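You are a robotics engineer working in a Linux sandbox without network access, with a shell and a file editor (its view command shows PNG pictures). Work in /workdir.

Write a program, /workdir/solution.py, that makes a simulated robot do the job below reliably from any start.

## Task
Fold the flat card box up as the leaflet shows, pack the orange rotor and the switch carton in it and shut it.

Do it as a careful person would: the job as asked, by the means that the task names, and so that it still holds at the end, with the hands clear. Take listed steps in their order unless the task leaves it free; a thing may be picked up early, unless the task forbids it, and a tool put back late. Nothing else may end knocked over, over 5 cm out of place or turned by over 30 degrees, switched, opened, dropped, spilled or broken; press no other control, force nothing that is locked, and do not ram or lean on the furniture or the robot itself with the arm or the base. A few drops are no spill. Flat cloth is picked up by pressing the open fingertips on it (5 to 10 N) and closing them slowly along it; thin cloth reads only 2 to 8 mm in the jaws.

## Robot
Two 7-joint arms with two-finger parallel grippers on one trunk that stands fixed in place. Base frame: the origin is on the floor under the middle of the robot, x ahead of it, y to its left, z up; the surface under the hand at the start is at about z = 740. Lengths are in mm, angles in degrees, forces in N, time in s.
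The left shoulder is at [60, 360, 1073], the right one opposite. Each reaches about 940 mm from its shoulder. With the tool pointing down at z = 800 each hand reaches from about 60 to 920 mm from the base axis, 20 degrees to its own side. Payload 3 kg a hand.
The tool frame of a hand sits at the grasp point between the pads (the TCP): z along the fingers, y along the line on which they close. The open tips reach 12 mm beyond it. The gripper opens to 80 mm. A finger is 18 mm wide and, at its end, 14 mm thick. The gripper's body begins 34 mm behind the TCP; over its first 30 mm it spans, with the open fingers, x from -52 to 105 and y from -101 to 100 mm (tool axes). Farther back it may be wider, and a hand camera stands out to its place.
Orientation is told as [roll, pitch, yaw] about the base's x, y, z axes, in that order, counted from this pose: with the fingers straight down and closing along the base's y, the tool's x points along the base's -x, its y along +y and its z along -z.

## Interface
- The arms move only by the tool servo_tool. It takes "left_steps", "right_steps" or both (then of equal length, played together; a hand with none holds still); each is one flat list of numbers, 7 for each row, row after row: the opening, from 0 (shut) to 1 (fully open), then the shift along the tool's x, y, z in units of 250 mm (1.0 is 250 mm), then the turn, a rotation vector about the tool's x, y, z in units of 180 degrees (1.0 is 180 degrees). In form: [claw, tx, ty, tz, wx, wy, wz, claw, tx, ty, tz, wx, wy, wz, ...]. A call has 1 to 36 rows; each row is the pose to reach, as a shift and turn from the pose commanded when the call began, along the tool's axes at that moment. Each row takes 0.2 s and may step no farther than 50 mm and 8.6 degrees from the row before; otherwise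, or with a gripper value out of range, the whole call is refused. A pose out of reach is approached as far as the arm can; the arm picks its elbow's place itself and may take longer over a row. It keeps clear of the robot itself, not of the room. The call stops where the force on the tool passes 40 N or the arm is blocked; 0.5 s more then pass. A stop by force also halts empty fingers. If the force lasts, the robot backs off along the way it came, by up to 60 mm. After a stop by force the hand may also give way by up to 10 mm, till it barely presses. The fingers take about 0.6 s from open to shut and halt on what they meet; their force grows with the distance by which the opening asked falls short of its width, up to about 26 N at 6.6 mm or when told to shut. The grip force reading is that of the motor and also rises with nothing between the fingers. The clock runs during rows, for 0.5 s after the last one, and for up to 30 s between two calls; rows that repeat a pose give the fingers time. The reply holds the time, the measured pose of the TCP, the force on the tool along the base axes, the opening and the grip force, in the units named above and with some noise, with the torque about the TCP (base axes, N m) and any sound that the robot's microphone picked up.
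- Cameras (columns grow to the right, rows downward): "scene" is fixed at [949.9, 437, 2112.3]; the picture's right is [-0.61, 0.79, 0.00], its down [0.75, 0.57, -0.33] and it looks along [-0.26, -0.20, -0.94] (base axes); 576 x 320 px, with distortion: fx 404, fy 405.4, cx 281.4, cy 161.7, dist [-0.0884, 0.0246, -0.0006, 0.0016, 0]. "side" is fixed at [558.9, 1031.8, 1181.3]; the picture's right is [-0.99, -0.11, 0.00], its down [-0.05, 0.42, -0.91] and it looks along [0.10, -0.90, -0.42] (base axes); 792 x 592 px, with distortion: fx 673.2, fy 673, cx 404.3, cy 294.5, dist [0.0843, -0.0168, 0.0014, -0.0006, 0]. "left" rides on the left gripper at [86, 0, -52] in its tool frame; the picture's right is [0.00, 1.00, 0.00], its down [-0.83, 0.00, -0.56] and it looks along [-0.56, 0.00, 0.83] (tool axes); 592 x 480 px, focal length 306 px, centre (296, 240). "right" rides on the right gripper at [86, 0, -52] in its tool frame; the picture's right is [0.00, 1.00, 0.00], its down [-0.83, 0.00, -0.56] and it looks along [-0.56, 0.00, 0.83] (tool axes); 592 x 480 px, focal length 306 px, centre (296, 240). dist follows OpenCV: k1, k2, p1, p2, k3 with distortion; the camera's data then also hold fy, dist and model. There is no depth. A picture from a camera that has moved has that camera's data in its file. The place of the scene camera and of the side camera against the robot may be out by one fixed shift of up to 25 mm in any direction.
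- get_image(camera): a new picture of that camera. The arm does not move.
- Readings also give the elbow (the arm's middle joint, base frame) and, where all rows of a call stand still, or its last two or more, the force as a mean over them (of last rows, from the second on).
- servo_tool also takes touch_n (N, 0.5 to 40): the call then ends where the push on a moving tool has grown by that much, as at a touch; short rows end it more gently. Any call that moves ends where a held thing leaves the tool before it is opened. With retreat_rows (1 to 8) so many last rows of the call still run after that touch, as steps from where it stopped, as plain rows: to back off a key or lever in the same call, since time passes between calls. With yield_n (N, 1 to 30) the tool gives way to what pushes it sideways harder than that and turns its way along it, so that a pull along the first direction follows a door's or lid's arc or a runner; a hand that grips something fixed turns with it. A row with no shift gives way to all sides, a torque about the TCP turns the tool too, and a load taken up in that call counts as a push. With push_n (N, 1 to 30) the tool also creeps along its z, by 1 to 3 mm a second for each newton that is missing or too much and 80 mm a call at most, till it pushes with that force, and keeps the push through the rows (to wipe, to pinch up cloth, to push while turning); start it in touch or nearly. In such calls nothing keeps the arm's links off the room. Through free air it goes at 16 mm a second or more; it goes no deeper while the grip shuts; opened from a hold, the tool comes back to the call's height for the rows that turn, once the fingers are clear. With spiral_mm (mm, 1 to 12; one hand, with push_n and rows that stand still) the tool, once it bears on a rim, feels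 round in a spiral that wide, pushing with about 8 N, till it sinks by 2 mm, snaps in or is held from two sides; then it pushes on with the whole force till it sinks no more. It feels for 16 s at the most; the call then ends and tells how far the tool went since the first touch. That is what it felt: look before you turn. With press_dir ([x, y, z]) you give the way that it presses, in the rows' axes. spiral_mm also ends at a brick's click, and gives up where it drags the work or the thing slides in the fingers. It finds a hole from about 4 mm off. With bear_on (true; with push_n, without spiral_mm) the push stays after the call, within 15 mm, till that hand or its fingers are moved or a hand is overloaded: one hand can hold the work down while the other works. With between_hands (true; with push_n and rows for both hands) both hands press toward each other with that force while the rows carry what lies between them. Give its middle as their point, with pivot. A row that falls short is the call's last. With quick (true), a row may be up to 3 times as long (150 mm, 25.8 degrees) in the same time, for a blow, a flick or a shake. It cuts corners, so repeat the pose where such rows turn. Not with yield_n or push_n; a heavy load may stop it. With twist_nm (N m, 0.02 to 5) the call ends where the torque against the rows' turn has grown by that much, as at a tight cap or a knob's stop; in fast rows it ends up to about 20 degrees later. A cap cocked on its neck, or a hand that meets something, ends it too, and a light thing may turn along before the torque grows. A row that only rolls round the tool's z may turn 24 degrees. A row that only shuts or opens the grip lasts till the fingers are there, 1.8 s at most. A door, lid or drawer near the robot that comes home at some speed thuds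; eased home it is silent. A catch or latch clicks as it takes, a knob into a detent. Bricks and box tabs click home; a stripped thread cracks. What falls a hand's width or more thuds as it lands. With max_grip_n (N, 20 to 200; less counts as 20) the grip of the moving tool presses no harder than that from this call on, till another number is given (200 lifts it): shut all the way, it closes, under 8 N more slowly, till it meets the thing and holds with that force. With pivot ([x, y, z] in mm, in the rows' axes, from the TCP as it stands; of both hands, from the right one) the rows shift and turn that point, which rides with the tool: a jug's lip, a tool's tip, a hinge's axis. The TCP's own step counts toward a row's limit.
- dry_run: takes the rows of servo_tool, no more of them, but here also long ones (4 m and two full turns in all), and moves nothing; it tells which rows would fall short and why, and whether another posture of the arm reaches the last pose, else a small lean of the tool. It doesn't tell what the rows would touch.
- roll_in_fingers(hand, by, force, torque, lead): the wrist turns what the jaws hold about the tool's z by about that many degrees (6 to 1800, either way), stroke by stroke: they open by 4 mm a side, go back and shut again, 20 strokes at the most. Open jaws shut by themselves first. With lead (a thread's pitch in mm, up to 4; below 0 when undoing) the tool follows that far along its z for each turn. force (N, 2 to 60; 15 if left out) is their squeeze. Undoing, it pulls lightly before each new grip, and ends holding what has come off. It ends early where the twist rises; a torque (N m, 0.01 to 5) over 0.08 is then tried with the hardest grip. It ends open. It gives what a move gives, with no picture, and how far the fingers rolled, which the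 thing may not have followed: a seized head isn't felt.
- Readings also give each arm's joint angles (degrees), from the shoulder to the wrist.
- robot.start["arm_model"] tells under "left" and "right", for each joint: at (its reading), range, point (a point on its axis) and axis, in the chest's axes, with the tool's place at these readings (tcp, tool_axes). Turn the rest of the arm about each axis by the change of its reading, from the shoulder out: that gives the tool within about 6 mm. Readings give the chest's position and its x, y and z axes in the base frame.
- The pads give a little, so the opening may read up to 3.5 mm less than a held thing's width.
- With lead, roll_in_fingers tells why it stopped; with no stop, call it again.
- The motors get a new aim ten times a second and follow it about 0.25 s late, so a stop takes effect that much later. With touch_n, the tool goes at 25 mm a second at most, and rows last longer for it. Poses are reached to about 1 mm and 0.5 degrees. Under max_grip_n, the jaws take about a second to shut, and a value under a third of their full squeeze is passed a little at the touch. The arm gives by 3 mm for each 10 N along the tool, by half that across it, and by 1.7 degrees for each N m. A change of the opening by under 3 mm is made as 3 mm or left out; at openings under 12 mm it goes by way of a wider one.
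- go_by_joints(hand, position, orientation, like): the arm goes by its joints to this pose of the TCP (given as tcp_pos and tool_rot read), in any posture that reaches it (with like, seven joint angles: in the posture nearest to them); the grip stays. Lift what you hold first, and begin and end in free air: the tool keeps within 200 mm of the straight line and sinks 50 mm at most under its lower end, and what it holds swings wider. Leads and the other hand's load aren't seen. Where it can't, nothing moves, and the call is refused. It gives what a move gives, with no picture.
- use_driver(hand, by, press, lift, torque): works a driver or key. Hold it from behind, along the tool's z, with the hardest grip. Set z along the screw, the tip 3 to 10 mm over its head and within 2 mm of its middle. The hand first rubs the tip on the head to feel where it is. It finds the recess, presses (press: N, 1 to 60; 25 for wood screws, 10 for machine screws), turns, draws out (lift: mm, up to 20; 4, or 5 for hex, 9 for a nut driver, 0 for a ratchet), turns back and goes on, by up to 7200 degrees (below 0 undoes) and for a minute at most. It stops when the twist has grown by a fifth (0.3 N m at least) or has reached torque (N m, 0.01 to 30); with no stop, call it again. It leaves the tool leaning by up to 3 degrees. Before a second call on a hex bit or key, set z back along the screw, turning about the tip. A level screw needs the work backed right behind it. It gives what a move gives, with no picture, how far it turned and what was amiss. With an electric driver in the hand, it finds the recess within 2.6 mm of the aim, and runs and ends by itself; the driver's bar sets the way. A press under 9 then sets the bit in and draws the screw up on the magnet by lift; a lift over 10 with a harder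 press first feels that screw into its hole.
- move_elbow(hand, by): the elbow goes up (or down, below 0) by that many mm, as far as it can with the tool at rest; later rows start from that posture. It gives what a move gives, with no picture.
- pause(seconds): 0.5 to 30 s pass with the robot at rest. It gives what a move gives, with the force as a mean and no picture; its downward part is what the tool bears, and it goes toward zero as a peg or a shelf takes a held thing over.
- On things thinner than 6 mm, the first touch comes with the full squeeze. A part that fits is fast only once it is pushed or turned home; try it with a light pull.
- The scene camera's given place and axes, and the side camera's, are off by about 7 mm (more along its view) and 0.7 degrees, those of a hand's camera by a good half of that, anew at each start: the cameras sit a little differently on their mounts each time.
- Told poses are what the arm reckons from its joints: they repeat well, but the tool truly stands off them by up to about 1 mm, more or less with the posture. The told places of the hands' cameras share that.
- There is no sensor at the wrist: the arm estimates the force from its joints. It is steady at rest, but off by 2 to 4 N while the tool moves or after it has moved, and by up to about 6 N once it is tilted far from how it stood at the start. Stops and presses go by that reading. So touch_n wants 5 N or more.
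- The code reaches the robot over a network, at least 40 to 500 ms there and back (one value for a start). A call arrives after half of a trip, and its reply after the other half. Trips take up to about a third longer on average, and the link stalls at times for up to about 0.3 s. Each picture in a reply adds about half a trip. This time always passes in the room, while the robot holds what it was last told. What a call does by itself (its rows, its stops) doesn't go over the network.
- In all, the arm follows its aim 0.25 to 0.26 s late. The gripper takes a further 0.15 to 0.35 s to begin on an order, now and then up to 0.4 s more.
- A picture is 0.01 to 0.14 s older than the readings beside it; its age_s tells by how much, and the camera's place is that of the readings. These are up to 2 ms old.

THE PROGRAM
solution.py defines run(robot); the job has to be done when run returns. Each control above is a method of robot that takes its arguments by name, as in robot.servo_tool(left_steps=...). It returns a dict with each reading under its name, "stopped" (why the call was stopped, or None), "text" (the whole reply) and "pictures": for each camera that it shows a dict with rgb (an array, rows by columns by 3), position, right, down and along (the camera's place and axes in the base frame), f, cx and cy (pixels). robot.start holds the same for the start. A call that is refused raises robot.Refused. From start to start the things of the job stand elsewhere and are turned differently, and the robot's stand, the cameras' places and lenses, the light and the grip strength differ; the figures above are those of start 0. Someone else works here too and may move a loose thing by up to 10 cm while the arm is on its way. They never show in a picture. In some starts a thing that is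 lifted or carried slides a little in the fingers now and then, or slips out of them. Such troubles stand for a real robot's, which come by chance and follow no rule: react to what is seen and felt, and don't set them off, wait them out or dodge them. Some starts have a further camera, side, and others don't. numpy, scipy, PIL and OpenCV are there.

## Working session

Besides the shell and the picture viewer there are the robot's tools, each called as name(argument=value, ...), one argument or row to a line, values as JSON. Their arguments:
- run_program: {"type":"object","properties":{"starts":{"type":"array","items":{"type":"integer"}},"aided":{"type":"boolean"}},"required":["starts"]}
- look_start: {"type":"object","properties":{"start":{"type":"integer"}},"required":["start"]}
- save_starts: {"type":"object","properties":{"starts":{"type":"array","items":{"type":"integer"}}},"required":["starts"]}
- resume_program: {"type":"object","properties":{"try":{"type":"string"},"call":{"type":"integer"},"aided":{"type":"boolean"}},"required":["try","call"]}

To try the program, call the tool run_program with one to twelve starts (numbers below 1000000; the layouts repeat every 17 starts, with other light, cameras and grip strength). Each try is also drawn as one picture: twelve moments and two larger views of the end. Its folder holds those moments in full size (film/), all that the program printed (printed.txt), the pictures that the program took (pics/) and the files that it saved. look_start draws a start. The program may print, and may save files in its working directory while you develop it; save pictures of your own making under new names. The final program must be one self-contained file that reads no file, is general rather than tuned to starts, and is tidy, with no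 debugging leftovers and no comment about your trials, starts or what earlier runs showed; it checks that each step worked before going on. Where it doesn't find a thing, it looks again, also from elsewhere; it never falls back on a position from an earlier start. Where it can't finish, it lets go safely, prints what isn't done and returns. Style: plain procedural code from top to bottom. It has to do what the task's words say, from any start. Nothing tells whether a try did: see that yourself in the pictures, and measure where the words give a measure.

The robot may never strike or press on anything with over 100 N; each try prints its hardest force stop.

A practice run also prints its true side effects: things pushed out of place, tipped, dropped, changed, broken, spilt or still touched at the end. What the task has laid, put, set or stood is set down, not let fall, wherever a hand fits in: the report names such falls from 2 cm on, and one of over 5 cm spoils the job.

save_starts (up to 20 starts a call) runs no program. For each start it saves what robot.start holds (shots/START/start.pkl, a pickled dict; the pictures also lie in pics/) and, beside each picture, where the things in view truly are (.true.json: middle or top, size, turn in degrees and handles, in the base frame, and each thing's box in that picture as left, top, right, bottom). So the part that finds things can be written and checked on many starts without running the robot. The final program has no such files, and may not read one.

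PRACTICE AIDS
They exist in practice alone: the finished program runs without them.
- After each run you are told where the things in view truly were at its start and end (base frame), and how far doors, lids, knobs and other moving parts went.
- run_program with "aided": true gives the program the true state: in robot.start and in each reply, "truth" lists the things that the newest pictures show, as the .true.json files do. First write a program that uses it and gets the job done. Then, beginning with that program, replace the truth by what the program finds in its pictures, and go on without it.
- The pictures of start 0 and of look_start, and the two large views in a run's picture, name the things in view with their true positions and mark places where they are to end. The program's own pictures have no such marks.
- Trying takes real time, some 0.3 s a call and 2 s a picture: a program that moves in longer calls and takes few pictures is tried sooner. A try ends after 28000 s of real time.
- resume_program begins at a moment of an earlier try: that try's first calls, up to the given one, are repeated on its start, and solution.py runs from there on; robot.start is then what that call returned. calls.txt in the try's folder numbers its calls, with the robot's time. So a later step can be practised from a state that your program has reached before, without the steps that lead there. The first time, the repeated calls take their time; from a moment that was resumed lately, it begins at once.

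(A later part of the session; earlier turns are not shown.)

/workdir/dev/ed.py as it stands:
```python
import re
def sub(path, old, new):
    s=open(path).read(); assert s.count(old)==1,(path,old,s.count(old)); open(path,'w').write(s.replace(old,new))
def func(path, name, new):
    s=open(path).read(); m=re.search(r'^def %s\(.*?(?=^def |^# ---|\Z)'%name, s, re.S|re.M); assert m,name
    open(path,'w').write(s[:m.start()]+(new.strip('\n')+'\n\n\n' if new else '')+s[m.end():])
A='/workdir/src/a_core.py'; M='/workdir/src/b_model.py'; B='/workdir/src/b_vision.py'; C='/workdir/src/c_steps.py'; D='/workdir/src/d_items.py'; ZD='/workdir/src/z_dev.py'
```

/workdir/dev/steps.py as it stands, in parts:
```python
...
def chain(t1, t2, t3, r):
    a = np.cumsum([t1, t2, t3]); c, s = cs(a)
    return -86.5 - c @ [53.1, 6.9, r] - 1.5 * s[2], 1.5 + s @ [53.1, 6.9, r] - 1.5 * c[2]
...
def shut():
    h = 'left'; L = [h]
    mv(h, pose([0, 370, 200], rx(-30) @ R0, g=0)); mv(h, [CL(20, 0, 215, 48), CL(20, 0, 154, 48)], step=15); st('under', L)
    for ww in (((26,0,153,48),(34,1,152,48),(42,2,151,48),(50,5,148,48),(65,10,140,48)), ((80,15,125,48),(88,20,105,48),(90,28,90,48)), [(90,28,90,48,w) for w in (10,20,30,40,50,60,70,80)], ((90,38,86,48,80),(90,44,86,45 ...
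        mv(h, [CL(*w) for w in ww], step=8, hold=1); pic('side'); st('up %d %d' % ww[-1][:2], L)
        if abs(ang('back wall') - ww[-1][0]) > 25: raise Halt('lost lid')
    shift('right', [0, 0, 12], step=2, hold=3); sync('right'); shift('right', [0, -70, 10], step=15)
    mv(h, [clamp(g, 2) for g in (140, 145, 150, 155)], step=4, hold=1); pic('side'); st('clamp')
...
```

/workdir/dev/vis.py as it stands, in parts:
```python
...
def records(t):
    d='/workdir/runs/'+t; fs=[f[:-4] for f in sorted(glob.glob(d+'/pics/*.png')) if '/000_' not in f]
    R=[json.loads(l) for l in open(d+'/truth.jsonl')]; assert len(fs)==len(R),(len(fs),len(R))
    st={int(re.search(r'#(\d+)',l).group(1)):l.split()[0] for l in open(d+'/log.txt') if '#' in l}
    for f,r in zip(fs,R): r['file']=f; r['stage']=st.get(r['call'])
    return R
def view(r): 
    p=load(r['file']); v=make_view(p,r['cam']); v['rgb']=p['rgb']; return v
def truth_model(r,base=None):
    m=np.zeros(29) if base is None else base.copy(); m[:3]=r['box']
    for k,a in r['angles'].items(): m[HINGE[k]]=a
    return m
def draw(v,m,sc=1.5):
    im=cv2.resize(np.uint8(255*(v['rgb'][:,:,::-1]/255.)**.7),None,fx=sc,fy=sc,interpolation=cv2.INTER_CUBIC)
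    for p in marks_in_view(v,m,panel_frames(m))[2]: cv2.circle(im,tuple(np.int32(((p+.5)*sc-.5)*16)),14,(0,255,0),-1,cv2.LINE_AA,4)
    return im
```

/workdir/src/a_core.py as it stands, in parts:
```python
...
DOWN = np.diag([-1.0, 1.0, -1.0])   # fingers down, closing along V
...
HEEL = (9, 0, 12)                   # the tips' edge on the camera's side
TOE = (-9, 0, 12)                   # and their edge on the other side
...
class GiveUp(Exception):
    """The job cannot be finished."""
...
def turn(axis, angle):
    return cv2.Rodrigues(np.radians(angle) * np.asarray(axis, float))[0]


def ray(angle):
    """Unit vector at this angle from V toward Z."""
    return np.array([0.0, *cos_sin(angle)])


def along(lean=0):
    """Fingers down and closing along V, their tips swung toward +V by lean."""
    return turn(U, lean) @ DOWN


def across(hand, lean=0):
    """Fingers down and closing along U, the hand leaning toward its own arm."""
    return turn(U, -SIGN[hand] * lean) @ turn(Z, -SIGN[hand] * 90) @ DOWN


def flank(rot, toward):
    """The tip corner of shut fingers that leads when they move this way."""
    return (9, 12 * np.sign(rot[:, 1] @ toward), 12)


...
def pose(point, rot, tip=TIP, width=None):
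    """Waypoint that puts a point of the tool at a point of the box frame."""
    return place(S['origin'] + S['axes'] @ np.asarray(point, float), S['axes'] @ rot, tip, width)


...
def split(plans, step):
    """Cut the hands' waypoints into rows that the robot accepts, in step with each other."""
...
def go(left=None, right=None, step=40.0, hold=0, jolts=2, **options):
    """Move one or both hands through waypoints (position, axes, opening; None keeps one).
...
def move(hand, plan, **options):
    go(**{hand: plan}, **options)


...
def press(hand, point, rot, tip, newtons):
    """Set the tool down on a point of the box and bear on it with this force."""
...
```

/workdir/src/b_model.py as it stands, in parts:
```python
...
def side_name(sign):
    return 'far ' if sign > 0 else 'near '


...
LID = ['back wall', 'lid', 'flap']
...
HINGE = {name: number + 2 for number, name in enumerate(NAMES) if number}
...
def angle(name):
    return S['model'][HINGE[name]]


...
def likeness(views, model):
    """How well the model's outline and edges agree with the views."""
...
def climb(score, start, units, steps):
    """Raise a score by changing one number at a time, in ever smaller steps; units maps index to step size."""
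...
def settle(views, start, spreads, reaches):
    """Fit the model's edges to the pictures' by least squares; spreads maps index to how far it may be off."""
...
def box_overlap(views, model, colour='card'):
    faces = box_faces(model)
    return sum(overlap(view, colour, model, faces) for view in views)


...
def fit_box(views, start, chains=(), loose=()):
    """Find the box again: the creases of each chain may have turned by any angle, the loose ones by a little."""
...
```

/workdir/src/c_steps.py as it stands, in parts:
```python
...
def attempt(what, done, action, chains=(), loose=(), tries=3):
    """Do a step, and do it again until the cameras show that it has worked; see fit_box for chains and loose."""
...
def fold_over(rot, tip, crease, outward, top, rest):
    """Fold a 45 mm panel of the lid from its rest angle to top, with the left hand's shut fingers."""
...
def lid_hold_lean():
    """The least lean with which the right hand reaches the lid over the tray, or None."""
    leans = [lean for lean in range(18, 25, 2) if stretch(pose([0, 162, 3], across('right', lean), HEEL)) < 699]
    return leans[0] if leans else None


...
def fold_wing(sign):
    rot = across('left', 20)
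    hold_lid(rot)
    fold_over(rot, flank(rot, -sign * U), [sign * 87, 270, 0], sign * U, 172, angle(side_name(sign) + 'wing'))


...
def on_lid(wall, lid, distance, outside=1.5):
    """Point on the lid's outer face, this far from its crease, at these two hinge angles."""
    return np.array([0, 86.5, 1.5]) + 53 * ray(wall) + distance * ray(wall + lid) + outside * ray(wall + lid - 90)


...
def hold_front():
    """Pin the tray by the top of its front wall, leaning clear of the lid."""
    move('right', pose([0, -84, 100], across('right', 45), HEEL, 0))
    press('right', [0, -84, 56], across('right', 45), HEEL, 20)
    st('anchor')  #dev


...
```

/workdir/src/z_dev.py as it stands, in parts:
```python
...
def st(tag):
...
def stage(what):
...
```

```bash
cd /workdir; cp -r src dev/src_bak_102; python3 - <<'E'
exec(open('dev/ed.py').read())
func(C,'hold_lid','''
def hold_lid(rot):
    """Press the lid onto the table with the right hand; once the back wall is creased, the tray rocks up as it does."""
    attempt('sliding the tray within reach', tray_is_in_reach, slide_tray)
    lean = lid_hold_lean()
    arc = [pose(on_lid(a, 0, 22.5, -1.5), across('right', lean), HEEL, 50) for a in np.linspace(angle('back wall') + 10, 5, 6)]
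    go(left=pose([0, 350, 200], rot, width=0), right=pose([0, 150, 130], across('right', lean), HEEL, 50))
    move('right', arc[0], step=25)
    move('right', arc, step=8)
    st('rocked')  #dev
    press('right', [0, 162, 3], across('right', lean), HEEL, 21)
    st('hold')  #dev
    move('left', pose([0, 350, 130], rot))
''')
func(C,'fold_flap','''
def lift_flap():
    """Turn the flap's edge up far enough to take hold of the lid by it."""
    hold_lid(across('left'))
    fold_over(DOWN, (0, -12, 12), [0, 302.4, 0], V, 70, angle('flap'))


def fold_flap():
    """The flap is creased only a little past square: its spring is what keeps the lid shut."""
    rot = across('left', 10)
    hold_lid(rot)
    fold_over(rot, TOE, [0, 302.4, 0], V, 108, angle('flap'))
''')
func(C,'raise_back_wall','''
def raise_back_wall():
    """Pinch the flap and swing the lid upright by it; let go, the back wall's crease holds it off the table."""
    def by_edge(flap, off=0):
        edge = on_lid(0, 0, 162.9, 0) + 45 * ray(flap) + 1.5 * ray(flap - 90)
        return pose(edge + off * V, along(np.interp(flap, [25, 70], [-5, -20])), (0, 18, 1), 36)

    def at(wall, lid, flap, radius=26, width=0):
        a = wall + lid + flap
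        return pose(on_lid(wall, lid, 162.9, 0) + radius * ray(a), along(a - 90), width=width)

    rest = min(angle('flap'), 60)
    move('left', pose([0, 330, 170], across('left'), width=36))
    hold_front()
    move('left', [(by_edge(rest, 9)[0] + 70 * Z, along(), 36), by_edge(rest - 4, 7)], step=20)
    move('left', [by_edge(flap) for flap in np.linspace(rest - 4, 70, 7)], step=4, hold=1)
    st('gathered')  #dev
    move('left', [at(0, 0, 70, 38, 12), at(0, 0, 70, 26, 12)], step=4)
    move('left', at(0, 0, 70), hold=4)
    st('pinch')  #dev
    move('left', [at(a, min(a / 2, 4), np.interp(a, [0, 40, 88], [70, 40, 26])) for a in [*range(3, 31, 3), *range(33, 89, 5)]], hold=2)
    st('lifted')  #dev
    move('left', [at(a, 0, np.interp(a, [32, 80], [40, 30])) for a in range(80, 31, -8)], hold=1)
    move('left', at(32, 0, 40, width=36), hold=3)
    move('left', at(32, 0, 40, 80, 36), step=15)
    st('free')  #dev
''')
func(C,'fold_lid','''
def fold_lid():
    if angle('back wall') < 16:  #dev
        attempt('lifting the flap', lambda: angle('flap') > 18, lift_flap, [['flap']], tries=5)  #undent
    attempt('raising the back wall', lambda: angle('back wall') > 16, raise_back_wall, [['back wall']], ['lid', 'flap'])
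    for sign in (1, -1):
        name = side_name(sign) + 'wing'
        attempt('folding the ' + name, lambda: angle(name) > 83, lambda: fold_wing(sign), [[name]], LID, tries=5)
    attempt('folding the flap', lambda: angle('flap') > 44, fold_flap, [['flap']], LID[:2])
''')
E
cat > src/extra.py <<'E'

def pack(name): raise GiveUp('x')
E
./mk vision 092_start62:233
```

```text
(no output)
```

resume_program(
  try="092_start62",
  call=233,
  aided=true,
)

```text
start 62: the program ran to its end; ended at 624 s after 131 calls; force stops 0; side effects: none; picture: runs/103_start62/film.png
truly, at the start (base frame, mm): flat card box middle [568.0, 65.0, 741.0], turned -2.0 degrees; orange rotor middle [636.0, -211.0, 749.0], turned -89.0 degrees; flat card box inside top [568.0, 67.0, 743.0], turned -2.0 degrees; switch carton middle [497.0, -232.0, 749.0], turned -21.0 degrees; flat card box back wall middle [572.0, 178.0, 741.0], turned to -0.0 degrees (shut 90.0, open 0.0); flat card box left back ear middle [454.0, 182.0, 741.0], turned to 0.0 degrees (shut 90.0, open 0.0); flat card box left side middle [449.0, 70.0, 741.0], turned to 0.0 degrees (shut 90.0, open 0.0); flat card box lid middle [576.0, 286.0, 741.0], turned to 0.0 degrees (shut 90.0, open 0.0); flat card box right back ear middle [690.0, 173.0, 741.0], turned to 0.0 degrees (shut 90.0, open 0.0); flat card box left lid wing middle [469.0, 294.0, 741.0], turned to 0.0 degrees (shut 90.0, open 0.0); flat card box right side middle [686.0, 60.0, 741.0], turned to 0.0 degrees (shut 90.0, open 0.0); flat card box front wall middle [563.0, -48.0, 741.0], turned to -0.0 degrees (shut 90.0, open 0.0); flat card box left front ear middle [445.0, -43.0, 741.0], turned to -0.0 degrees (shut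 90.0, open 0.0); flat card box right lid wing middle [684.0, 285.0, 741.0], turned to 0.0 degrees (shut 90.0, open 0.0); flat card box inner wall middle [561.0, -108.0, 741.0], turned to -0.0 degrees (shut 90.0, open 0.0); flat card box wall top middle [562.0, -78.0, 741.0], turned to -0.0 degrees (shut 90.0, open 0.0)
truly, at the end (base frame, mm): flat card box middle [467.0, 170.0, 741.0], turned 0.0 degrees; orange rotor middle [636.0, -211.0, 749.0], turned -89.0 degrees; flat card box inside top [467.0, 172.0, 743.0], turned 0.0 degrees; switch carton middle [497.0, -232.0, 749.0], turned -21.0 degrees; flat card box lid flap middle [465.0, 455.0, 856.0], turned to 56.7 degrees (shut 90.0, open 0.0); flat card box lid middle [465.0, 379.0, 799.0], turned to 0.5 degrees (shut 90.0, open 0.0); flat card box wall top middle [467.0, 87.0, 795.0], turned to 88.1 degrees (shut 90.0, open 0.0); flat card box left lid wing middle [378.0, 372.0, 819.0], turned to 89.3 degrees (shut 90.0, open 0.0); flat card box right lid wing middle [553.0, 373.0, 819.0], turned to 89.4 degrees (shut 90.0, open 0.0); flat card box front wall middle [467.0, 83.0, 768.0], turned to 89.5 degrees (shut 90.0, open 0.0); flat card box inner wall middle [467.0, 91.0, 769.0], turned to 91.1 degrees (shut 90.0, open 0.0); flat card box left front ear middle [405.0, 87.0, 768.0], turned to 89.6 degrees (shut 90.0, open 0.0); flat card box right front ear middle [530.0, 87.0, 768.0], turned to 89.6 degrees (shut 90.0, open 0.0); flat card box left side middle [375.0, 170.0, 768.0], turned to 89.1 degrees (shut 90.0, open 0.0); flat card box right side middle [559.0, 171.0, 768.0], turned to 89.1 degrees (shut 90.0, open 0.0); flat card box back wall middle [466.0, 281.0, 753.0], turned to 25.0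 degrees (shut 90.0, open 0.0)
truly, parts that move: flat card box back wall turns from 90 (shut) to 0 (open) degrees: -0 at the start, -0.1 to 82 on the way, 25 at the end; flat card box left back ear turns from 90 (shut) to 0 (open) degrees: 0 at the start, -2 to 169.3 on the way, 88.9 at the end; flat card box left side turns from 90 (shut) to 0 (open) degrees: 0 at the start, 0 to 136 on the way, 89.1 at the end; flat card box lid turns from 90 (shut) to 0 (open) degrees: 0 at the start, 0 to 12.1 on the way, 0.5 at the end; flat card box right back ear turns from 90 (shut) to 0 (open) degrees: 0 at the start, -1.2 to 169.3 on the way, 86.3 at the end; flat card box left lid wing turns from 90 (shut) to 0 (open) degrees: 0 at the start, 0 to 167.5 on the way, 89.3 at the end; flat card box right side turns from 90 (shut) to 0 (open) degrees: 0 at the start, 0 to 135.2 on the way, 89.1 at the end; flat card box front wall turns from 90 (shut) to 0 (open) degrees: -0 at the start, -0 to 90.5 on the way, 89.5 at the end
Not done: x, and all that follows it.
```

```bash
cd /workdir; dev/R 103_start62 1 200 140 | grep -v "^home\|creep\| table"
```

```text
rocked #238 R -1 170 11.9 F 2 -1 0 w50 | 1 1 y0 Ns=89 Fs=89 NF=90 FF=90 NB=89 FB=86 fw=90 wt=88 iw=91
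hold #243 R -1 172 5.9 F -1 -5 18 w50 | 1 1 y0 
a30 #253 L -1 354 23.8 F 1 11 2 R -1 171 5.9 F -1 -7 18 w50 | 1 1 y0 flap=32
top #257 L -1 330 35.7 F 0 3 0 R -1 171 5.9 F -1 -6 18 w50 | 1 1 y0 flap=73
== liftiflap #263 box 464 168 -0.2 e -0.5 -1.0 -0.1 Ns=90/89 Fs=90/89 NF=90/90 FF=90/90 NB=90/89 FB=90/86 fw=90/90 wt=90/88 iw=90/91 flap=34
anchor #268 R -1 -78 62.4 F 2 -1 21 | 1 1 y0 
gathered #270 L -1 299 40.0 F 1 2 1 w36 R -1 -78 62.4 F 2 -1 21 | 1 1 y0 flap=69
pinch #272 L -1 312 26.7 F 1 2 1 w3 R -1 -78 62.4 F 2 -1 21 | 1 1 y0 flap=70
lifted #273 L -1 70 239.8 F -2 1 -1 w3 R 0 -78 62.4 F 3 -1 21 | 1 1 y0 bw=82 lid=12 flap=24
free #276 R 0 -77 62.4 F 3 -1 20 | 1 1 y0 lid=1 flap=37
== raisibackwall #280 box 464 168 -0.1 e -0.4 -1.2 -0.1 bw=28/27 
rocked #283 R -1 170 11.6 F 2 -1 1 w50 | 1 7 y0 t19 bw=23
hold #288 R -2 171 6.0 F -2 -9 20 w50 | 1 9 y0 t23 lid=0
a30 #299 L 135 265 26.0 F 11 2 0 R -3 172 5.9 F -2 -5 20 w50 | 3 10 y1 t23 Fw=31
top #303 L 63 262 12.9 F 0 -3 4 R -2 173 5.9 F -2 -4 19 w50 | 3 10 y1 t23 Fw=168
== foldifarwing #310 box 466 170 0.9 e -0.4 -0.1 -0.0 Fw=89/89 
rocked #313 R -1 170 12.3 F 1 -1 2 w50 | 0 5 y1 t19 bw=24
hold #319 R -1 171 5.7 F -5 -10 22 w50 | 0 8 y1 t23 
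a30 #331 L -133 262 23.9 F -7 3 -2 R 2 172 5.7 F 2 -5 19 w50 | 1 9 y0 t23 Nw=29
top #335 L -63 261 12.5 F 2 0 4 R 2 172 5.7 F 2 -4 19 w50 | 1 9 y0 t23 Nw=168
== foldinearwing #342 box 466 169 0.2 e -0.4 -1.1 -0.2 Nw=88/89 
rocked #345 R -2 170 11.8 F 2 0 0 w50 | 0 8 y0 t21 bw=23
hold #350 R -1 171 5.8 F -3 -9 20 w50 | 1 9 y0 t23 
top #355 L 0 302 35.8 F 1 3 1 R -1 171 5.8 F -3 -8 19 w50 | 1 9 y0 t23 flap=110
== foldiflap #362 box 466 170 0.3 e -0.4 -0.6 -0.1 flap=60/57 
```

```bash
cd /workdir; python3 - <<'E'
exec(open('dev/ed.py').read())
func(C,'fold_wing','''
def release_lid():
    """Let the lid rise, and push the tray back down, since it may stay balanced on its back edge."""
    lean = lid_hold_lean()
    move('left', pose([0, 350, 200], across('left')))
    move('right', [pose([0, v, z], across('right', lean), HEEL) for v, z in ((159, 25), (150, 50), (130, 135))], step=15)
    st('let')  #dev
    move('right', [pose([0, 25, z], across('right')) for z in (135, 20, 90)], step=20)
    st('pushed')  #dev


def fold_wing(sign):
    rot = across('left', 20)
    hold_lid(rot)
    fold_over(rot, flank(rot, -sign * U), [sign * 87, 270, 0], sign * U, 172, angle(side_name(sign) + 'wing'))
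    release_lid()
''')
sub(C,"""V, 108, angle('flap'))
""","""V, 108, angle('flap'))
    release_lid()
""")
sub(C,"np.interp(a, [0, 40, 88], [70, 40, 26])) for a in [*range(3, 31, 3), *range(33, 89, 5)]]","np.interp(a, [0, 40, 93], [70, 40, 24])) for a in [*range(3, 31, 3), *range(33, 94, 5)]]")
sub(C,"""    move('left', [at(a, 0, np.interp(a, [32, 80], [40, 30])) for a in range(80, 31, -8)], hold=1)
    move('left', at(32, 0, 40, width=36), hold=3)
    move('left', at(32, 0, 40, 80, 36), step=15)
""","""    move('left', [at(a, 0, np.interp(a, [32, 88], [40, 26])) for a in range(88, 31, -8)], hold=1)
    move('left', at(32, 0, 40, width=36), hold=3)
    move('left', at(32, 0, 40, 80, 36), step=15)
""")
E
rm src/extra.py; grep -h "sliditray\|lockifront" runs/092_start68/log.txt | cut -c1-100; c=$(grep "lockifront" runs/092_start68/log.txt | tail -1 | sed -E 's/.*#([0-9]+) .*/\1/'); echo $c; ./mk vision 092_start62:233 092_start68:$c
```

```text
foldiandlockifrontwall #280 t=450 box 599 155 2.6 Ns=88 Fs=90 fw=87 wt=99 iw=90 
sliditraywithireach #289 t=469 box 596 92 0.1 NF=90 wt=90 
280
```

resume_program(
  try="092_start68",
  call=280,
  aided=true,
)

```text
start 68: the program ran to its end; ended at 907 s after 257 calls; force stops 1, the hardest at 40 N; side effects: none; picture: runs/104_start68/film.png
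truly, at the start (base frame, mm): flat card box middle [639.0, 216.0, 741.0], turned 23.0 degrees; orange rotor middle [727.0, -183.0, 749.0], turned 5.0 degrees; flat card box inside top [638.0, 217.0, 743.0], turned 23.0 degrees; switch carton middle [779.0, -59.0, 749.0], turned 52.0 degrees; flat card box lid middle [553.0, 420.0, 741.0], turned to -0.0 degrees (shut 90.0, open 0.0); flat card box back wall middle [595.0, 320.0, 741.0], turned to -0.0 degrees (shut 90.0, open 0.0); flat card box left lid wing middle [453.0, 381.0, 741.0], turned to 0.0 degrees (shut 90.0, open 0.0); flat card box left back ear middle [487.0, 274.0, 741.0], turned to 0.0 degrees (shut 90.0, open 0.0); flat card box right lid wing middle [651.0, 465.0, 741.0], turned to 0.0 degrees (shut 90.0, open 0.0); flat card box right back ear middle [704.0, 365.0, 741.0], turned to 0.0 degrees (shut 90.0, open 0.0); flat card box lid flap middle [513.0, 515.0, 741.0], turned to 0.0 degrees (shut 90.0, open 0.0); flat card box left side middle [530.0, 170.0, 741.0], turned to 0.0 degrees (shut 90.0, open 0.0); flat card box right side middle [748.0, 262.0, 741.0], turned to -0.0 degrees (shut 90.0, open 0.0); flat card box left front ear middle [574.0, 66.0, 741.0], turned to -0.0 degrees (shut 90.0, open 0.0); flat card box front wall middle [683.0, 111.0, 741.0], turned to -0.0 degrees (shut 90.0, open 0.0); flat card box right front ear middle [792.0, 158.0, 741.0], turned to -0.0 degrees (shut 90.0, open 0.0)
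truly, at the end (base frame, mm): flat card box middle [588.0, -53.0, 741.0], turned 0.0 degrees; orange rotor middle [627.0, -14.0, 752.0], turned 123.0 degrees; flat card box inside top [588.0, -52.0, 743.0], turned 0.0 degrees; switch carton middle [547.0, -59.0, 752.0], turned 90.0 degrees; flat card box wall top middle [588.0, -137.0, 795.0], turned to 89.5 degrees (shut 90.0, open 0.0); flat card box lid flap middle [588.0, -129.0, 775.0], turned to 88.6 degrees (shut 90.0, open 0.0); flat card box front wall middle [588.0, -140.0, 768.0], turned to 89.5 degrees (shut 90.0, open 0.0); flat card box inner wall middle [588.0, -133.0, 768.0], turned to 89.8 degrees (shut 90.0, open 0.0); flat card box left front ear middle [525.0, -136.0, 768.0], turned to 89.6 degrees (shut 90.0, open 0.0); flat card box right front ear middle [650.0, -137.0, 768.0], turned to 89.6 degrees (shut 90.0, open 0.0); flat card box lid middle [588.0, -46.0, 796.0], turned to 91.1 degrees (shut 90.0, open 0.0); flat card box right lid wing middle [676.0, -51.0, 775.0], turned to 89.4 degrees (shut 90.0, open 0.0); flat card box left lid wing middle [501.0, -50.0, 775.0], turned to 87.9 degrees (shut 90.0, open 0.0); flat card box left side middle [496.0, -53.0, 768.0], turned to 89.2 degrees (shut 90.0, open 0.0); flat card box right side middle [680.0, -54.0, 768.0], turned to 89.2 degrees (shut 90.0, open 0.0); flat card box back wall middle [589.0, 34.0, 768.0], turned to 88.0 degrees (shut 90.0, open 0.0)
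truly, parts that move: flat card box lid turns from 90 (shut) to 0 (open) degrees: -0 at the start, -1 to 91.1 on the way, 91.1 at the end; flat card box back wall turns from 90 (shut) to 0 (open) degrees: -0 at the start, -0.2 to 90.5 on the way, 88 at the end; flat card box left lid wing turns from 90 (shut) to 0 (open) degrees: 0 at the start, 0 to 164.8 on the way, 87.9 at the end; flat card box left back ear turns from 90 (shut) to 0 (open) degrees: 0 at the start, -2.7 to 169.8 on the way, 89.5 at the end; flat card box right lid wing turns from 90 (shut) to 0 (open) degrees: 0 at the start, 0 to 168.7 on the way, 89.4 at the end; flat card box right back ear turns from 90 (shut) to 0 (open) degrees: 0 at the start, -0.2 to 168.4 on the way, 89.5 at the end; flat card box lid flap turns from 90 (shut) to 0 (open) degrees: 0 at the start, 0 to 112.9 on the way, 88.6 at the end; flat card box left side turns from 90 (shut) to 0 (open) degrees: 0 at the start, -0.1 to 136.5 on the way, 89.2 at the end
The box is folded, packed and shut.
```

```bash
cd /workdir; dev/R 104_start68 1 200 130 | grep -v "^home\|creep\| table" | sed -E 's/Ns=.*//'
```

```text
== sliditraywithireach #291 box 596 91 -0.1 e -0.1 0.1 0.2 
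rocked #294 R 0 169 12.1 F 0 1 -1 w50 | 0 0 y0 
hold #300 R 0 171 5.5 F -4 -3 19 w50 | 0 1 y0 
a30 #310 L 0 355 22.9 F -1 11 0 R 1 170 5.5 F -4 -5 20 w50 | 1 0 y0 flap=30
top #314 L 0 330 35.0 F -3 3 0 R 1 170 5.5 F -4 -4 19 w50 | 1 0 y0 flap=74
== liftiflap #320 box 596 91 -0.1 e -0.1 0.3 0.2 flap=34/36 
anchor #326 R -1 -77 61.7 F -4 0 18 | 0 0 y0 
gathered #328 L 0 299 39.3 F -1 4 3 w36 R -1 -78 61.7 F -3 0 18 | 1 0 y0 flap=68
pinch #330 L 0 311 26.1 F -1 1 1 w3 R -1 -78 61.7 F -3 0 19 | 1 0 y0 flap=70
lifted #331 L 0 51 238.8 F -3 2 -2 w3 R 0 -78 62.1 F -1 0 18 | 1 0 y0 bw=88 lid=10 flap=22
free #334 R 0 -78 62.1 F 0 1 17 | 1 0 y0 lid=0 flap=37
== raisibackwall #338 box 597 92 0.1 e 0.1 1.2 0.2 bw=30/30 
rocked #341 R 0 169 12.5 F 1 1 -1 w50 | 0 4 y0 t19 bw=24
hold #347 R 0 170 5.9 F -6 -6 19 w50 | 0 7 y0 t24 
a30 #357 L 137 263 25.6 F 8 3 0 R 0 171 6.0 F -6 -3 18 w50 | 2 9 y1 t24 Fw=30
top #361 L 64 260 12.8 F 1 -1 6 R 0 171 6.0 F -5 -3 17 w50 | 2 9 y1 t24 Fw=169
let #366 R 0 138 138.1 F 2 1 -2 w50 | 2 -1 y1 bw=26 Fw=90
pushed #367 R 0 25 89.9 F 0 0 -1 w50 | 2 -1 y1 
== foldifarwing #371 box 599 97 1.2 e -0.3 5.7 0.6 bw=28/26 Fw=91/90 
rocked #374 R 0 169 12.7 F 3 0 0 w50 | 0 1 y1 t21 bw=25
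hold #380 R -1 170 6.2 F -5 -6 19 w50 | 1 3 y1 t24 
a30 #393 L -131 262 23.0 F -7 4 -2 R 3 170 6.1 F 3 -1 15 w50 | 2 3 y0 t24 Nw=28
top #397 L -62 261 14.0 F 0 -1 5 R 3 170 6.1 F 3 -1 15 w50 | 2 3 y0 t24 Nw=165
let #402 R 1 138 137.8 F 1 0 -2 w50 | -2 -7 y0 bw=26 Nw=87
pushed #403 R 0 25 88.9 F -2 0 -2 w50 | -2 -7 y0 
== foldinearwing #407 box 597 92 0.3 e 0.1 1.8 -0.1 Nw=87/87 
rocked #410 R 0 169 12.1 F 0 -1 0 w50 | 0 5 y0 t20 bw=25
hold #416 R -1 170 5.5 F -6 -7 19 w50 | 0 7 y0 t24 
top #421 L 0 301 35.4 F -1 3 1 R 0 170 5.5 F -6 -7 19 w50 | 0 7 y0 t24 flap=107
let #426 R 0 138 137.3 F 0 0 -2 w50 | 0 -2 y0 bw=26 flap=55
pushed #427 R 0 24 89.7 F -1 2 0 w50 | 0 -2 y0 
== foldiflap #431 box 597 91 0.3 e 0.1 1.2 0.3 flap=57/55 
down rotor #436 R 128 -269 11.9 F 1 -1 -2 w62 | 0 -1 y0 
grip ff 17 #437 R 128 -269 12.0 F 1 -1 -2 w27 | 0 -1 y0 
carry #439 R 128 -269 84.2 F 1 0 -1 w27 | 0 -1 y0 
carry #440 R 38 39 83.8 F 0 -1 -1 w27 | 0 -1 y0 
carry #441 R 38 40 39.2 F 0 0 -2 w27 | 0 0 y0 FB=83
 >> stopped in row 11 (right hand): the force on the tool changed by as much as was asked; the commanded pose now lies on the row'
touch #442 R 39 40 19.1 F -1 -1 0 w27 | 1 0 y1 bw=24
set #443 R 39 40 18.6 F -2 -2 7 w27 | 1 0 y1 
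released #444 R 39 40 18.7 F -1 -1 0 w34 | 1 0 y1 
== packirotor #449 box 597 99 1.1 e -0.5 7.7 0.5 FB=90/82 
down carton #456 R 1 -275 5.3 F 0 -2 0 w70 | 1 -8 y1 
grip ff 19 #457 R 1 -275 5.3 F 0 -2 0 w44 | 1 -8 y1 
carry #459 R 1 -275 77.3 F -1 0 -2 w44 | 1 -8 y1 
carry #460 R -44 -19 77.6 F 1 -1 -2 w44 | 1 -8 y1 
carry #461 R -44 -20 33.0 F 0 0 0 w44 | 1 -8 y1 
set #462 R -44 -20 9.9 F -2 0 0 w44 | 0 -8 y0 
released #463 R -44 -19 9.9 F -2 0 0 w51 | -6 -9 y0 
== packicarto #468 box 592 95 0.5 e 0.1 4.9 0.5 
anchor #477 R -1 -76 57.7 F 0 2 16 | 0 -5 y0 
under #479 L 0 287 68.2 F 1 -2 3 R -1 -76 57.0 F 2 4 13 | 0 -5 y0 wt=89 iw=90
up #482 L 0 23 127.4 F -2 -2 2 w80 R -1 -77 50.9 F 1 0 -1 | -1 -75 y0 NB=90 bw=90 lid=14
let #483 L 0 23 127.6 F -2 -1 2 w80 R -1 -77 69.5 F 2 0 -1 | -1 -76 y0 
a154 #485 L 0 20 93.2 F 0 2 4 w80 R -2 -147 79.5 F 1 -1 -1 | -1 -82 y0 FB=90 lid=30
slid #486 L 0 57 73.3 F -1 -2 2 w80 R -2 -147 79.5 F 1 -1 -2 | -1 -82 y0 bw=85 lid=19
clamp #487 L -1 56 64.7 F 0 -2 2 w80 R -2 -147 79.5 F 1 -1 -2 | -1 -83 y0 bw=79 lid=18
f105 #489 L 0 57 64.6 F -1 -3 3 w80 R 0 -70 90.2 F 0 -1 -1 | -1 -85 y0 
g159 #490 L 0 53 63.8 F -1 1 2 w80 R 0 -71 79.0 F 0 0 -1 | -2 -91 y0 FB=89 bw=80
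g163 #491 L 1 52 61.2 F -2 1 2 w80 R 0 -74 70.2 F 1 0 -1 | -3 -94 y0 bw=82
g166 #492 L 0 50 59.9 F 0 1 2 w80 R 0 -76 68.4 F 1 1 -1 | -3 -96 y0 bw=84
g168 #493 L 0 51 58.5 F 0 1 4 w80 R 1 -79 67.3 F 1 0 -1 | -3 -98 y0 
g172 #496 L 0 50 56.7 F -1 1 1 w80 R -1 -175 92.2 F 2 0 -2 | -4 -103 y0 bw=86
g176 #497 L 0 49 53.8 F -1 -1 2 w80 R -1 -175 92.0 F 2 0 -2 | -4 -106 y0 bw=89
g180 #498 L 0 48 51.6 F -1 0 1 w80 R -1 -175 92.0 F 2 0 -2 | -4 -108 y-1 bw=90 lid=19
== shuttlid #507 box 589 -50 -0.2 e 0.3 -1.2 0.1 FB=90/89 bw=39/42 lid=14/10 
anchor #512 R -2 -78 61.9 F -3 -2 16 | -1 1 y-1 
under #514 L 0 241 138.0 F 1 0 4 R -1 -78 61.9 F -3 -1 17 | -1 1 y-1 
up #516 L -1 23 127.1 F 0 0 2 w80 R -1 -78 61.9 F -2 -2 16 | 0 1 y-1 bw=90 lid=44
let #517 L -1 23 127.2 F -1 -1 3 w80 R -2 -77 74.3 F 1 0 -1 | 0 0 y-1 FB=90
a154 #519 L 0 20 93.0 F 1 0 4 w80 R -2 -148 84.5 F 0 1 0 | -1 -1 y-1 lid=63
slid #520 L -1 57 73.9 F 0 -1 2 w80 R -2 -148 84.5 F 0 1 0 | -1 0 y-1 lid=64
clamp #521 L 0 56 65.5 F -2 0 4 w80 R -2 -148 84.5 F 0 1 0 | -1 -1 y-1 lid=63
f105 #523 L 0 58 64.8 F -3 3 3 w80 R 0 -71 90.9 F 1 -4 0 | 0 2 y0 bw=88 lid=67 flap=107
g159 #524 L 0 54 65.2 F -2 1 4 w80 R 0 -73 79.1 F 1 -3 0 | 0 1 y0 bw=90 flap=113
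g163 #525 L 0 52 63.0 F 0 1 5 w80 R 0 -75 70.8 F 1 -3 -1 | 0 1 y0 lid=71
g166 #526 L 0 51 60.9 F 0 3 3 w80 R 0 -78 67.8 F 0 -3 -1 | -1 1 y0 lid=74 flap=110
g168 #527 L 0 51 59.4 F -1 3 4 w80 R -1 -80 67.8 F 1 -2 -1 | -1 1 y0 lid=77 flap=106
g172 #530 L 0 50 57.0 F 0 1 2 w80 R -1 -175 91.7 F 1 0 0 | 0 -2 y0 bw=88 lid=83 flap=93
g176 #531 L 0 49 54.6 F 0 1 3 w80 R -1 -175 91.8 F 1 0 0 | -1 -3 y0 lid=88 flap=91
g180 #532 L -1 48 51.7 F -2 0 1 w80 R -1 -175 91.8 F 1 0 0 | -1 -3 y0 lid=91 flap=89
== shuttlid #537 box 588 -54 -0.2 e -0.5 -0.3 0.1 bw=83/88 lid=93/91 flap=110/89 
```

```bash
cd /workdir; sed -n 1,40p dev/vis.py | cut -c1-170; ls runs/104_start68/pics | grep png | tr '\n' ' '; cut -c1-60 runs/104_start68/truth.jsonl | head -20
```

```text
# harness for the vision code
import sys,json,glob,re,time,numpy as np,cv2
cv2.setNumThreads(1)
sys.path.insert(0,'/workdir/dev'); from ortho import load
np.set_printoptions(precision=1,suppress=True,linewidth=200)
G={}; exec(open('/workdir/src/a_core.py').read()+open('/workdir/src/b_model.py').read(),G)
globals().update({k:v for k,v in G.items() if not k.startswith('__')})
def records(t):
    d='/workdir/runs/'+t; fs=[f[:-4] for f in sorted(glob.glob(d+'/pics/*.png')) if '/000_' not in f]
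    R=[json.loads(l) for l in open(d+'/truth.jsonl')]; assert len(fs)==len(R),(len(fs),len(R))
    st={int(re.search(r'#(\d+)',l).group(1)):l.split()[0] for l in open(d+'/log.txt') if '#' in l}
    for f,r in zip(fs,R): r['file']=f; r['stage']=st.get(r['call'])
    return R
def view(r): 
    p=load(r['file']); v=make_view(p,r['cam']); v['rgb']=p['rgb']; return v
def truth_model(r,base=None):
    m=np.zeros(29) if base is None else base.copy(); m[:3]=r['box']
    for k,a in r['angles'].items(): m[HINGE[k]]=a
    return m
def draw(v,m,sc=1.5):
    im=cv2.resize(np.uint8(255*(v['rgb'][:,:,::-1]/255.)**.7),None,fx=sc,fy=sc,interpolation=cv2.INTER_CUBIC)
    for p in marks_in_view(v,m,panel_frames(m))[2]: cv2.circle(im,tuple(np.int32(((p+.5)*sc-.5)*16)),14,(0,255,0),-1,cv2.LINE_AA,4)
    return im
323_right.png 324_left.png 325_right.png 334_left.png 335_right.png 365_left.png 366_right.png 384_left.png 385_right.png 419_left.png 420_right.png 456_left.png 457_right.png 482_left.png 483_right.png 486_right.png 500_left.png 501_right.png 503_right.png 507_right.png 520_left.png 521_right.png 523_right.png 557_left.png 558_right.png 561_left.png 562_right.png 592_left.png 593_right.png {"call": 281, "cam": "left", "box": [598.4005464758609, 154.
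{"call": 282, "cam": "right", "box": [598.4005464758609, 154
{"call": 290, "cam": "left", "box": [595.6089777490788, 91.1
{"call": 291, "cam": "right", "box": [595.6089777490788, 91.
{"call": 319, "cam": "left", "box": [596.380430104016, 90.58
{"call": 320, "cam": "right", "box": [596.380430104016, 90.5
{"call": 337, "cam": "left", "box": [596.8, 90.6, -0.1653331
{"call": 338, "cam": "right", "box": [596.8, 90.6, -0.165333
{"call": 370, "cam": "left", "box": [598.8, 91.2, 0.64323821
{"call": 371, "cam": "right", "box": [598.8, 91.2, 0.6432382
{"call": 406, "cam": "left", "box": [597.4, 90.4, 0.32162924
{"call": 407, "cam": "right", "box": [597.4, 90.4, 0.3216292
{"call": 430, "cam": "left", "box": [596.8, 90.2, 0.0], "ang
{"call": 431, "cam": "right", "box": [596.8, 90.2, 0.0], "an
{"call": 434, "cam": "right", "box": [596.8, 90.2, 0.0], "an
{"call": 448, "cam": "left", "box": [597.8, 91.0, 0.64148842
{"call": 449, "cam": "right", "box": [597.8, 91.0, 0.6414884
{"call": 451, "cam": "right", "box": [597.8, 91.0, 0.6414884
{"call": 454, "cam": "right", "box": [597.8, 91.0, 0.6414884
{"call": 467, "cam": "left", "box": [592.2, 90.2, 0.0], "ang
```

```bash
cd /workdir; cat > dev/fitchk.py <<'E'
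import sys; sys.path.insert(0,'/workdir/dev')
from vis import *
from numpy import array
def states(t): return {int(l.split(' ',1)[0]):eval(l.split(' ',1)[1]) for l in open('/workdir/runs/%s/states.txt'%t)}
def pairs(t):
    R=records(t); return {b['call']:(a,b) for a,b in zip(R,R[1:]) if a['cam']=='left' and b['cam']=='right' and b['call']==a['call']+1}
if __name__=='__main__':
    t=sys.argv[1]; ST=states(t); P=pairs(t); ims=[]
    for c in map(int,sys.argv[2:]):
        a,b=P[c]; V=[view(a),view(b)]; m=ST[c]['model']; tm=truth_model(b,m)
        print(c,'est',m[:3],[round(m[HINGE[k]]) for k in LID] if 'LID' in G else '', 'true',tm[:3],[round(tm[HINGE[k]]) for k in LID])
        for dy in range(-4,10,2):
            x=tm.copy(); x[1]+=dy; print(dy,[round(likeness([v],x)) for v in V],[round(box_overlap([v],x)) for v in V],end=' | ')
        print('\nest',[round(likeness([v],m)) for v in V])
        ims.append(np.hstack([draw(v,mm,1)[:, 90:500] for mm in (m,tm) for v in V]))
    cv2.imwrite('/workdir/dev/m.png',np.vstack(ims))
E
python3 dev/fitchk.py 104_start68 371 449; python3 -c "
from numpy import array
import numpy as np
l=open('/workdir/runs/104_start68/states.txt').readline(); print(eval(l.split(' ',1)[1])['model'][17:])"
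```

```text
[ 2.2470e-01 -1.6477e+00 -2.8519e+00  3.7060e-01  8.1000e-02  2.5390e-01
 -4.1000e-03  2.0853e+00  4.1818e+00 -1.3920e-01 -5.6900e-02  5.4400e-02]Traceback (most recent call last):
  File "/workdir/dev/fitchk.py", line 8, in <module>
    t=sys.argv[1]; ST=states(t); P=pairs(t); ims=[]
                                   ~~~~~^^^
  File "/workdir/dev/fitchk.py", line 6, in pairs
    R=records(t); return {b['call']:(a,b) for a,b in zip(R,R[1:]) if a['cam']=='left' and b['cam']=='right' and b['call']==a['call']+1}
  File "/workdir/dev/vis.py", line 10, in records
    R=[json.loads(l) for l in open(d+'/truth.jsonl')]; assert len(fs)==len(R),(len(fs),len(R))
                                                              ^^^^^^^^^^^^^^^
AssertionError: (29, 28)
```

View /workdir/dev/m.png

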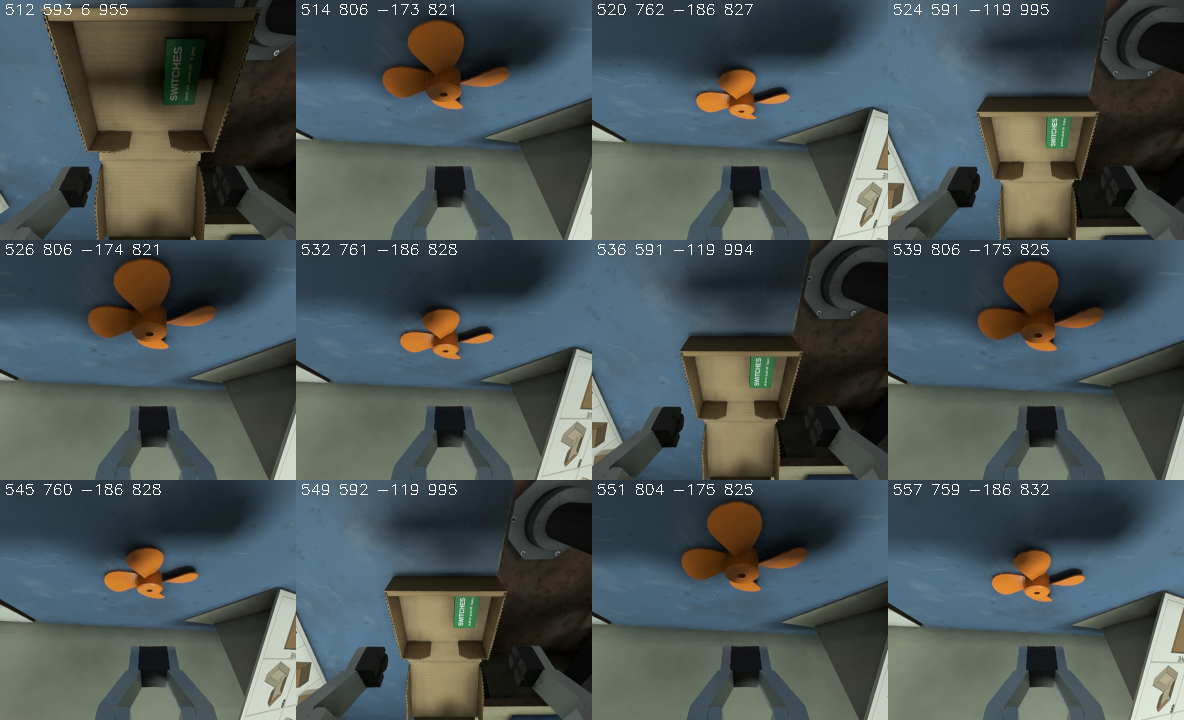

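```bash
cd /workdir; sed -i 's/; assert len(fs)==len(R),(len(fs),len(R))/; fs=fs[len(fs)-len(R):]/' dev/vis.py; python3 dev/fitchk.py 104_start68 371 449
```

```text
371 est [598.5  96.9   1.2] [28, 0, 32] true [598.8  91.2   0.6] [26, 0, 37]
-4 [59430, 56879] [54899, 52032] | -2 [61722, 58625] [56391, 52622] | 0 [66198, 58897] [58258, 53062] | 2 [66938, 56543] [58944, 52827] | 4 [61764, 55136] [56991, 52328] | 6 [58330, 54382] [54814, 51820] | 8 [54760, 53390] [52630, 51367] | 
est [65771, 54633]
449 est [597.3  98.7   1.1] [27, -1, 57] true [597.8  91.    0.6] [24, -1, 55]
-4 [56914, 47895] [53146, 42523] | -2 [59238, 49651] [54487, 42981] | 0 [63839, 49869] [55772, 43408] | 2 [64639, 47731] [55916, 43209] | 4 [59554, 46132] [54692, 42692] | 6 [57063, 45448] [53191, 42136] | 8 [55523, 44436] [51707, 41633] | 
est [56947, 45103]
```

View /workdir/dev/m.png

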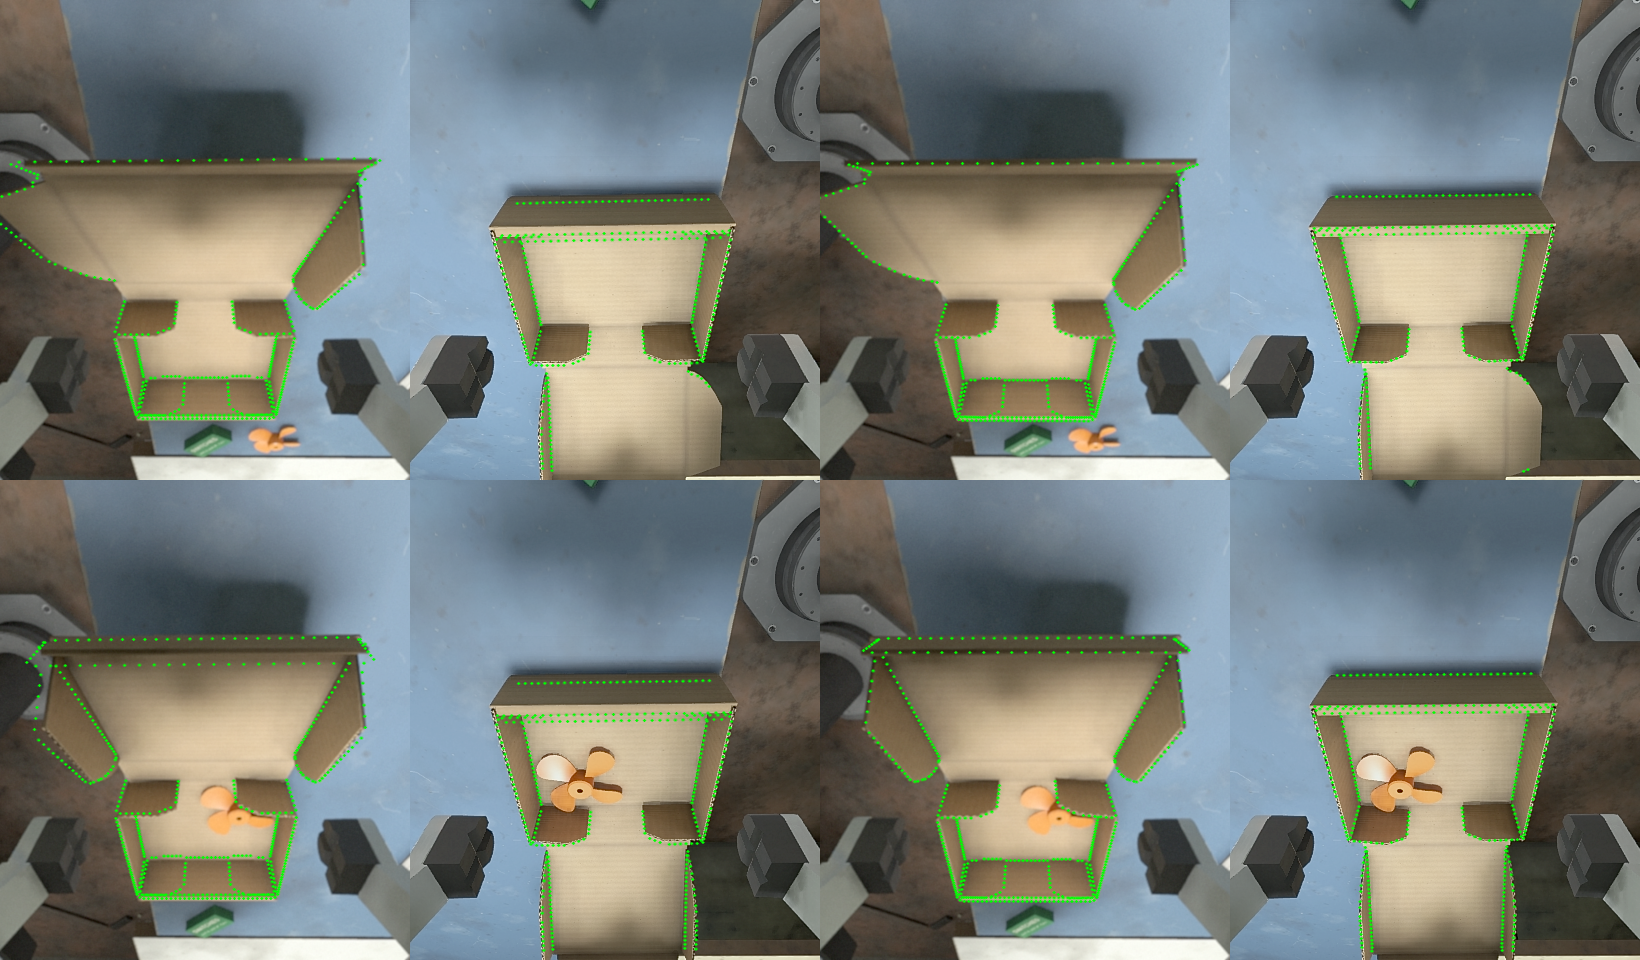

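```bash
cd /workdir; nproc; cat > dev/reg.py <<'E'
import sys,os; sys.path.insert(0,'/workdir/dev')
from fitchk import *
from multiprocessing import Pool
def spec(stage):
    if stage.startswith('raisi'): return [['back wall']],['lid','flap']
    if stage.startswith('foldifarwing'): return [['far wing']],[]
    if stage.startswith('foldinearwing'): return [['near wing']],[]
    if stage.startswith(('foldiflap','liftiflap')): return [['flap']],[]
    if stage.startswith(('packi','drawi','slidi')): return [],[]
    if stage.startswith('shutt'): return [LID],[]
def cases():
    out=[]
    for d in sorted(glob.glob('/workdir/runs/*')):
        t=os.path.basename(d)
        if int(t[:3])<66 or not os.path.exists(d+'/states.txt') or not os.path.exists(d+'/truth.jsonl'): continue
        try: ST=states(t); P=pairs(t)
        except Exception as e: continue
        ks=sorted(ST)
        for p,c in zip(ks,ks[1:]):
            if c in P and 'box' in P[c][1] and P[c][1]['stage'] and spec(P[c][1]['stage']) and len(ST[p]['model'])==29:
                tm=truth_model(P[c][1],ST[p]['model'])
                if tm[HINGE['back wall']]>10 and np.abs(tm[:2]-ST[p]['model'][:2]).max()<30: out.append((t,c,P[c],ST[p]['model'],tm))
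    return out
def one(k):
    t,c,(a,b),m0,tm=CS[k]; V=[view(a),view(b)]; ch,lo=spec(b['stage']); res=[]
    for f in VAR.values():
        t0=time.process_time(); m=f(V,m0.copy(),ch,lo); res.append([*(m-tm)[:3],*(m-tm)[[HINGE[n] for n in LID]],time.process_time()-t0])
    return res
exec(open('/workdir/dev/variants.py').read())
CS=cases()
if __name__=='__main__':
    with Pool(os.cpu_count()) as p: R=np.array(p.map(one,range(len(CS))))
    print(len(CS),'cases')
    for i,n in enumerate(VAR):
        e=R[:,i]; print(n,'rms',np.sqrt((e**2).mean(0)).round(2).tolist(),'max',np.abs(e).max(0), 'bad',[(CS[k][0][:3],CS[k][1],CS[k][2][1]['stage'][:8],round(e[k,1],1)) for k in np.where(np.abs(e[:,:2]).max(1)>2.5)[0]][:12])
E
cat > dev/variants.py <<'E'
def multi(views,start,chains,loose,shifts=(-7,7)):
    loose=[*loose,*LID]; free=[HINGE[n] for n in (*itertools.chain(*chains),*loose)]
    m=fit_box(views,start,chains,loose); C=[m]
    for s in shifts:
        x=m.copy(); x[:2]+=s*(turn(Z,x[2])@V)[:2]
        x=climb(lambda q:likeness(views,q),x,dict.fromkeys(free,2),(2,1,.5))
        C.append(settle(views,x,{0:5,1:5,2:2,**dict.fromkeys(free,3)},(3,3,3,3)))
    return max(C,key=lambda q:likeness(views,q))
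V=G['V']
VAR={'old':fit_box,'loose':lambda v,m,c,l:fit_box(v,m,c,[*l,*LID]),'multi':multi}
E
time python3 dev/reg.py
```

```text
2
33 cases
old rms [0.5, 3.47, 0.34, 2.45, 2.2, 19.64, 0.99] max [ 1.2 12.6  1.   7.4  7.7 61.5  1.9] bad [('078', 415, 'shuttlid', np.float64(5.2)), ('097', 460, 'shuttlid', np.float64(6.6)), ('103', 310, 'foldifar', np.float64(6.0)), ('104', 371, 'foldifar', np.float64(12.6)), ('104', 407, 'foldinea', np.float64(5.6)), ('104', 449, 'packirot', np.float64(7.7)), ('104', 468, 'packicar', np.float64(4.9))]
loose rms [0.49, 1.93, 0.28, 2.23, 2.3, 19.89, 1.02] max [ 1.2  6.6  0.6  7.4  7.7 61.5  1.8] bad [('078', 415, 'shuttlid', np.float64(5.2)), ('097', 460, 'shuttlid', np.float64(6.6)), ('104', 371, 'foldifar', np.float64(5.7))]
multi rms [0.49, 1.58, 0.26, 2.52, 2.7, 19.9, 1.26] max [ 1.1  5.8  0.4  7.4  8.2 61.5  2.2] bad [('078', 415, 'shuttlid', np.float64(5.2)), ('098', 423, 'shuttlid', np.float64(5.8))]
real	0m49.589s
user	1m29.780s
sys	0m0.450s
```

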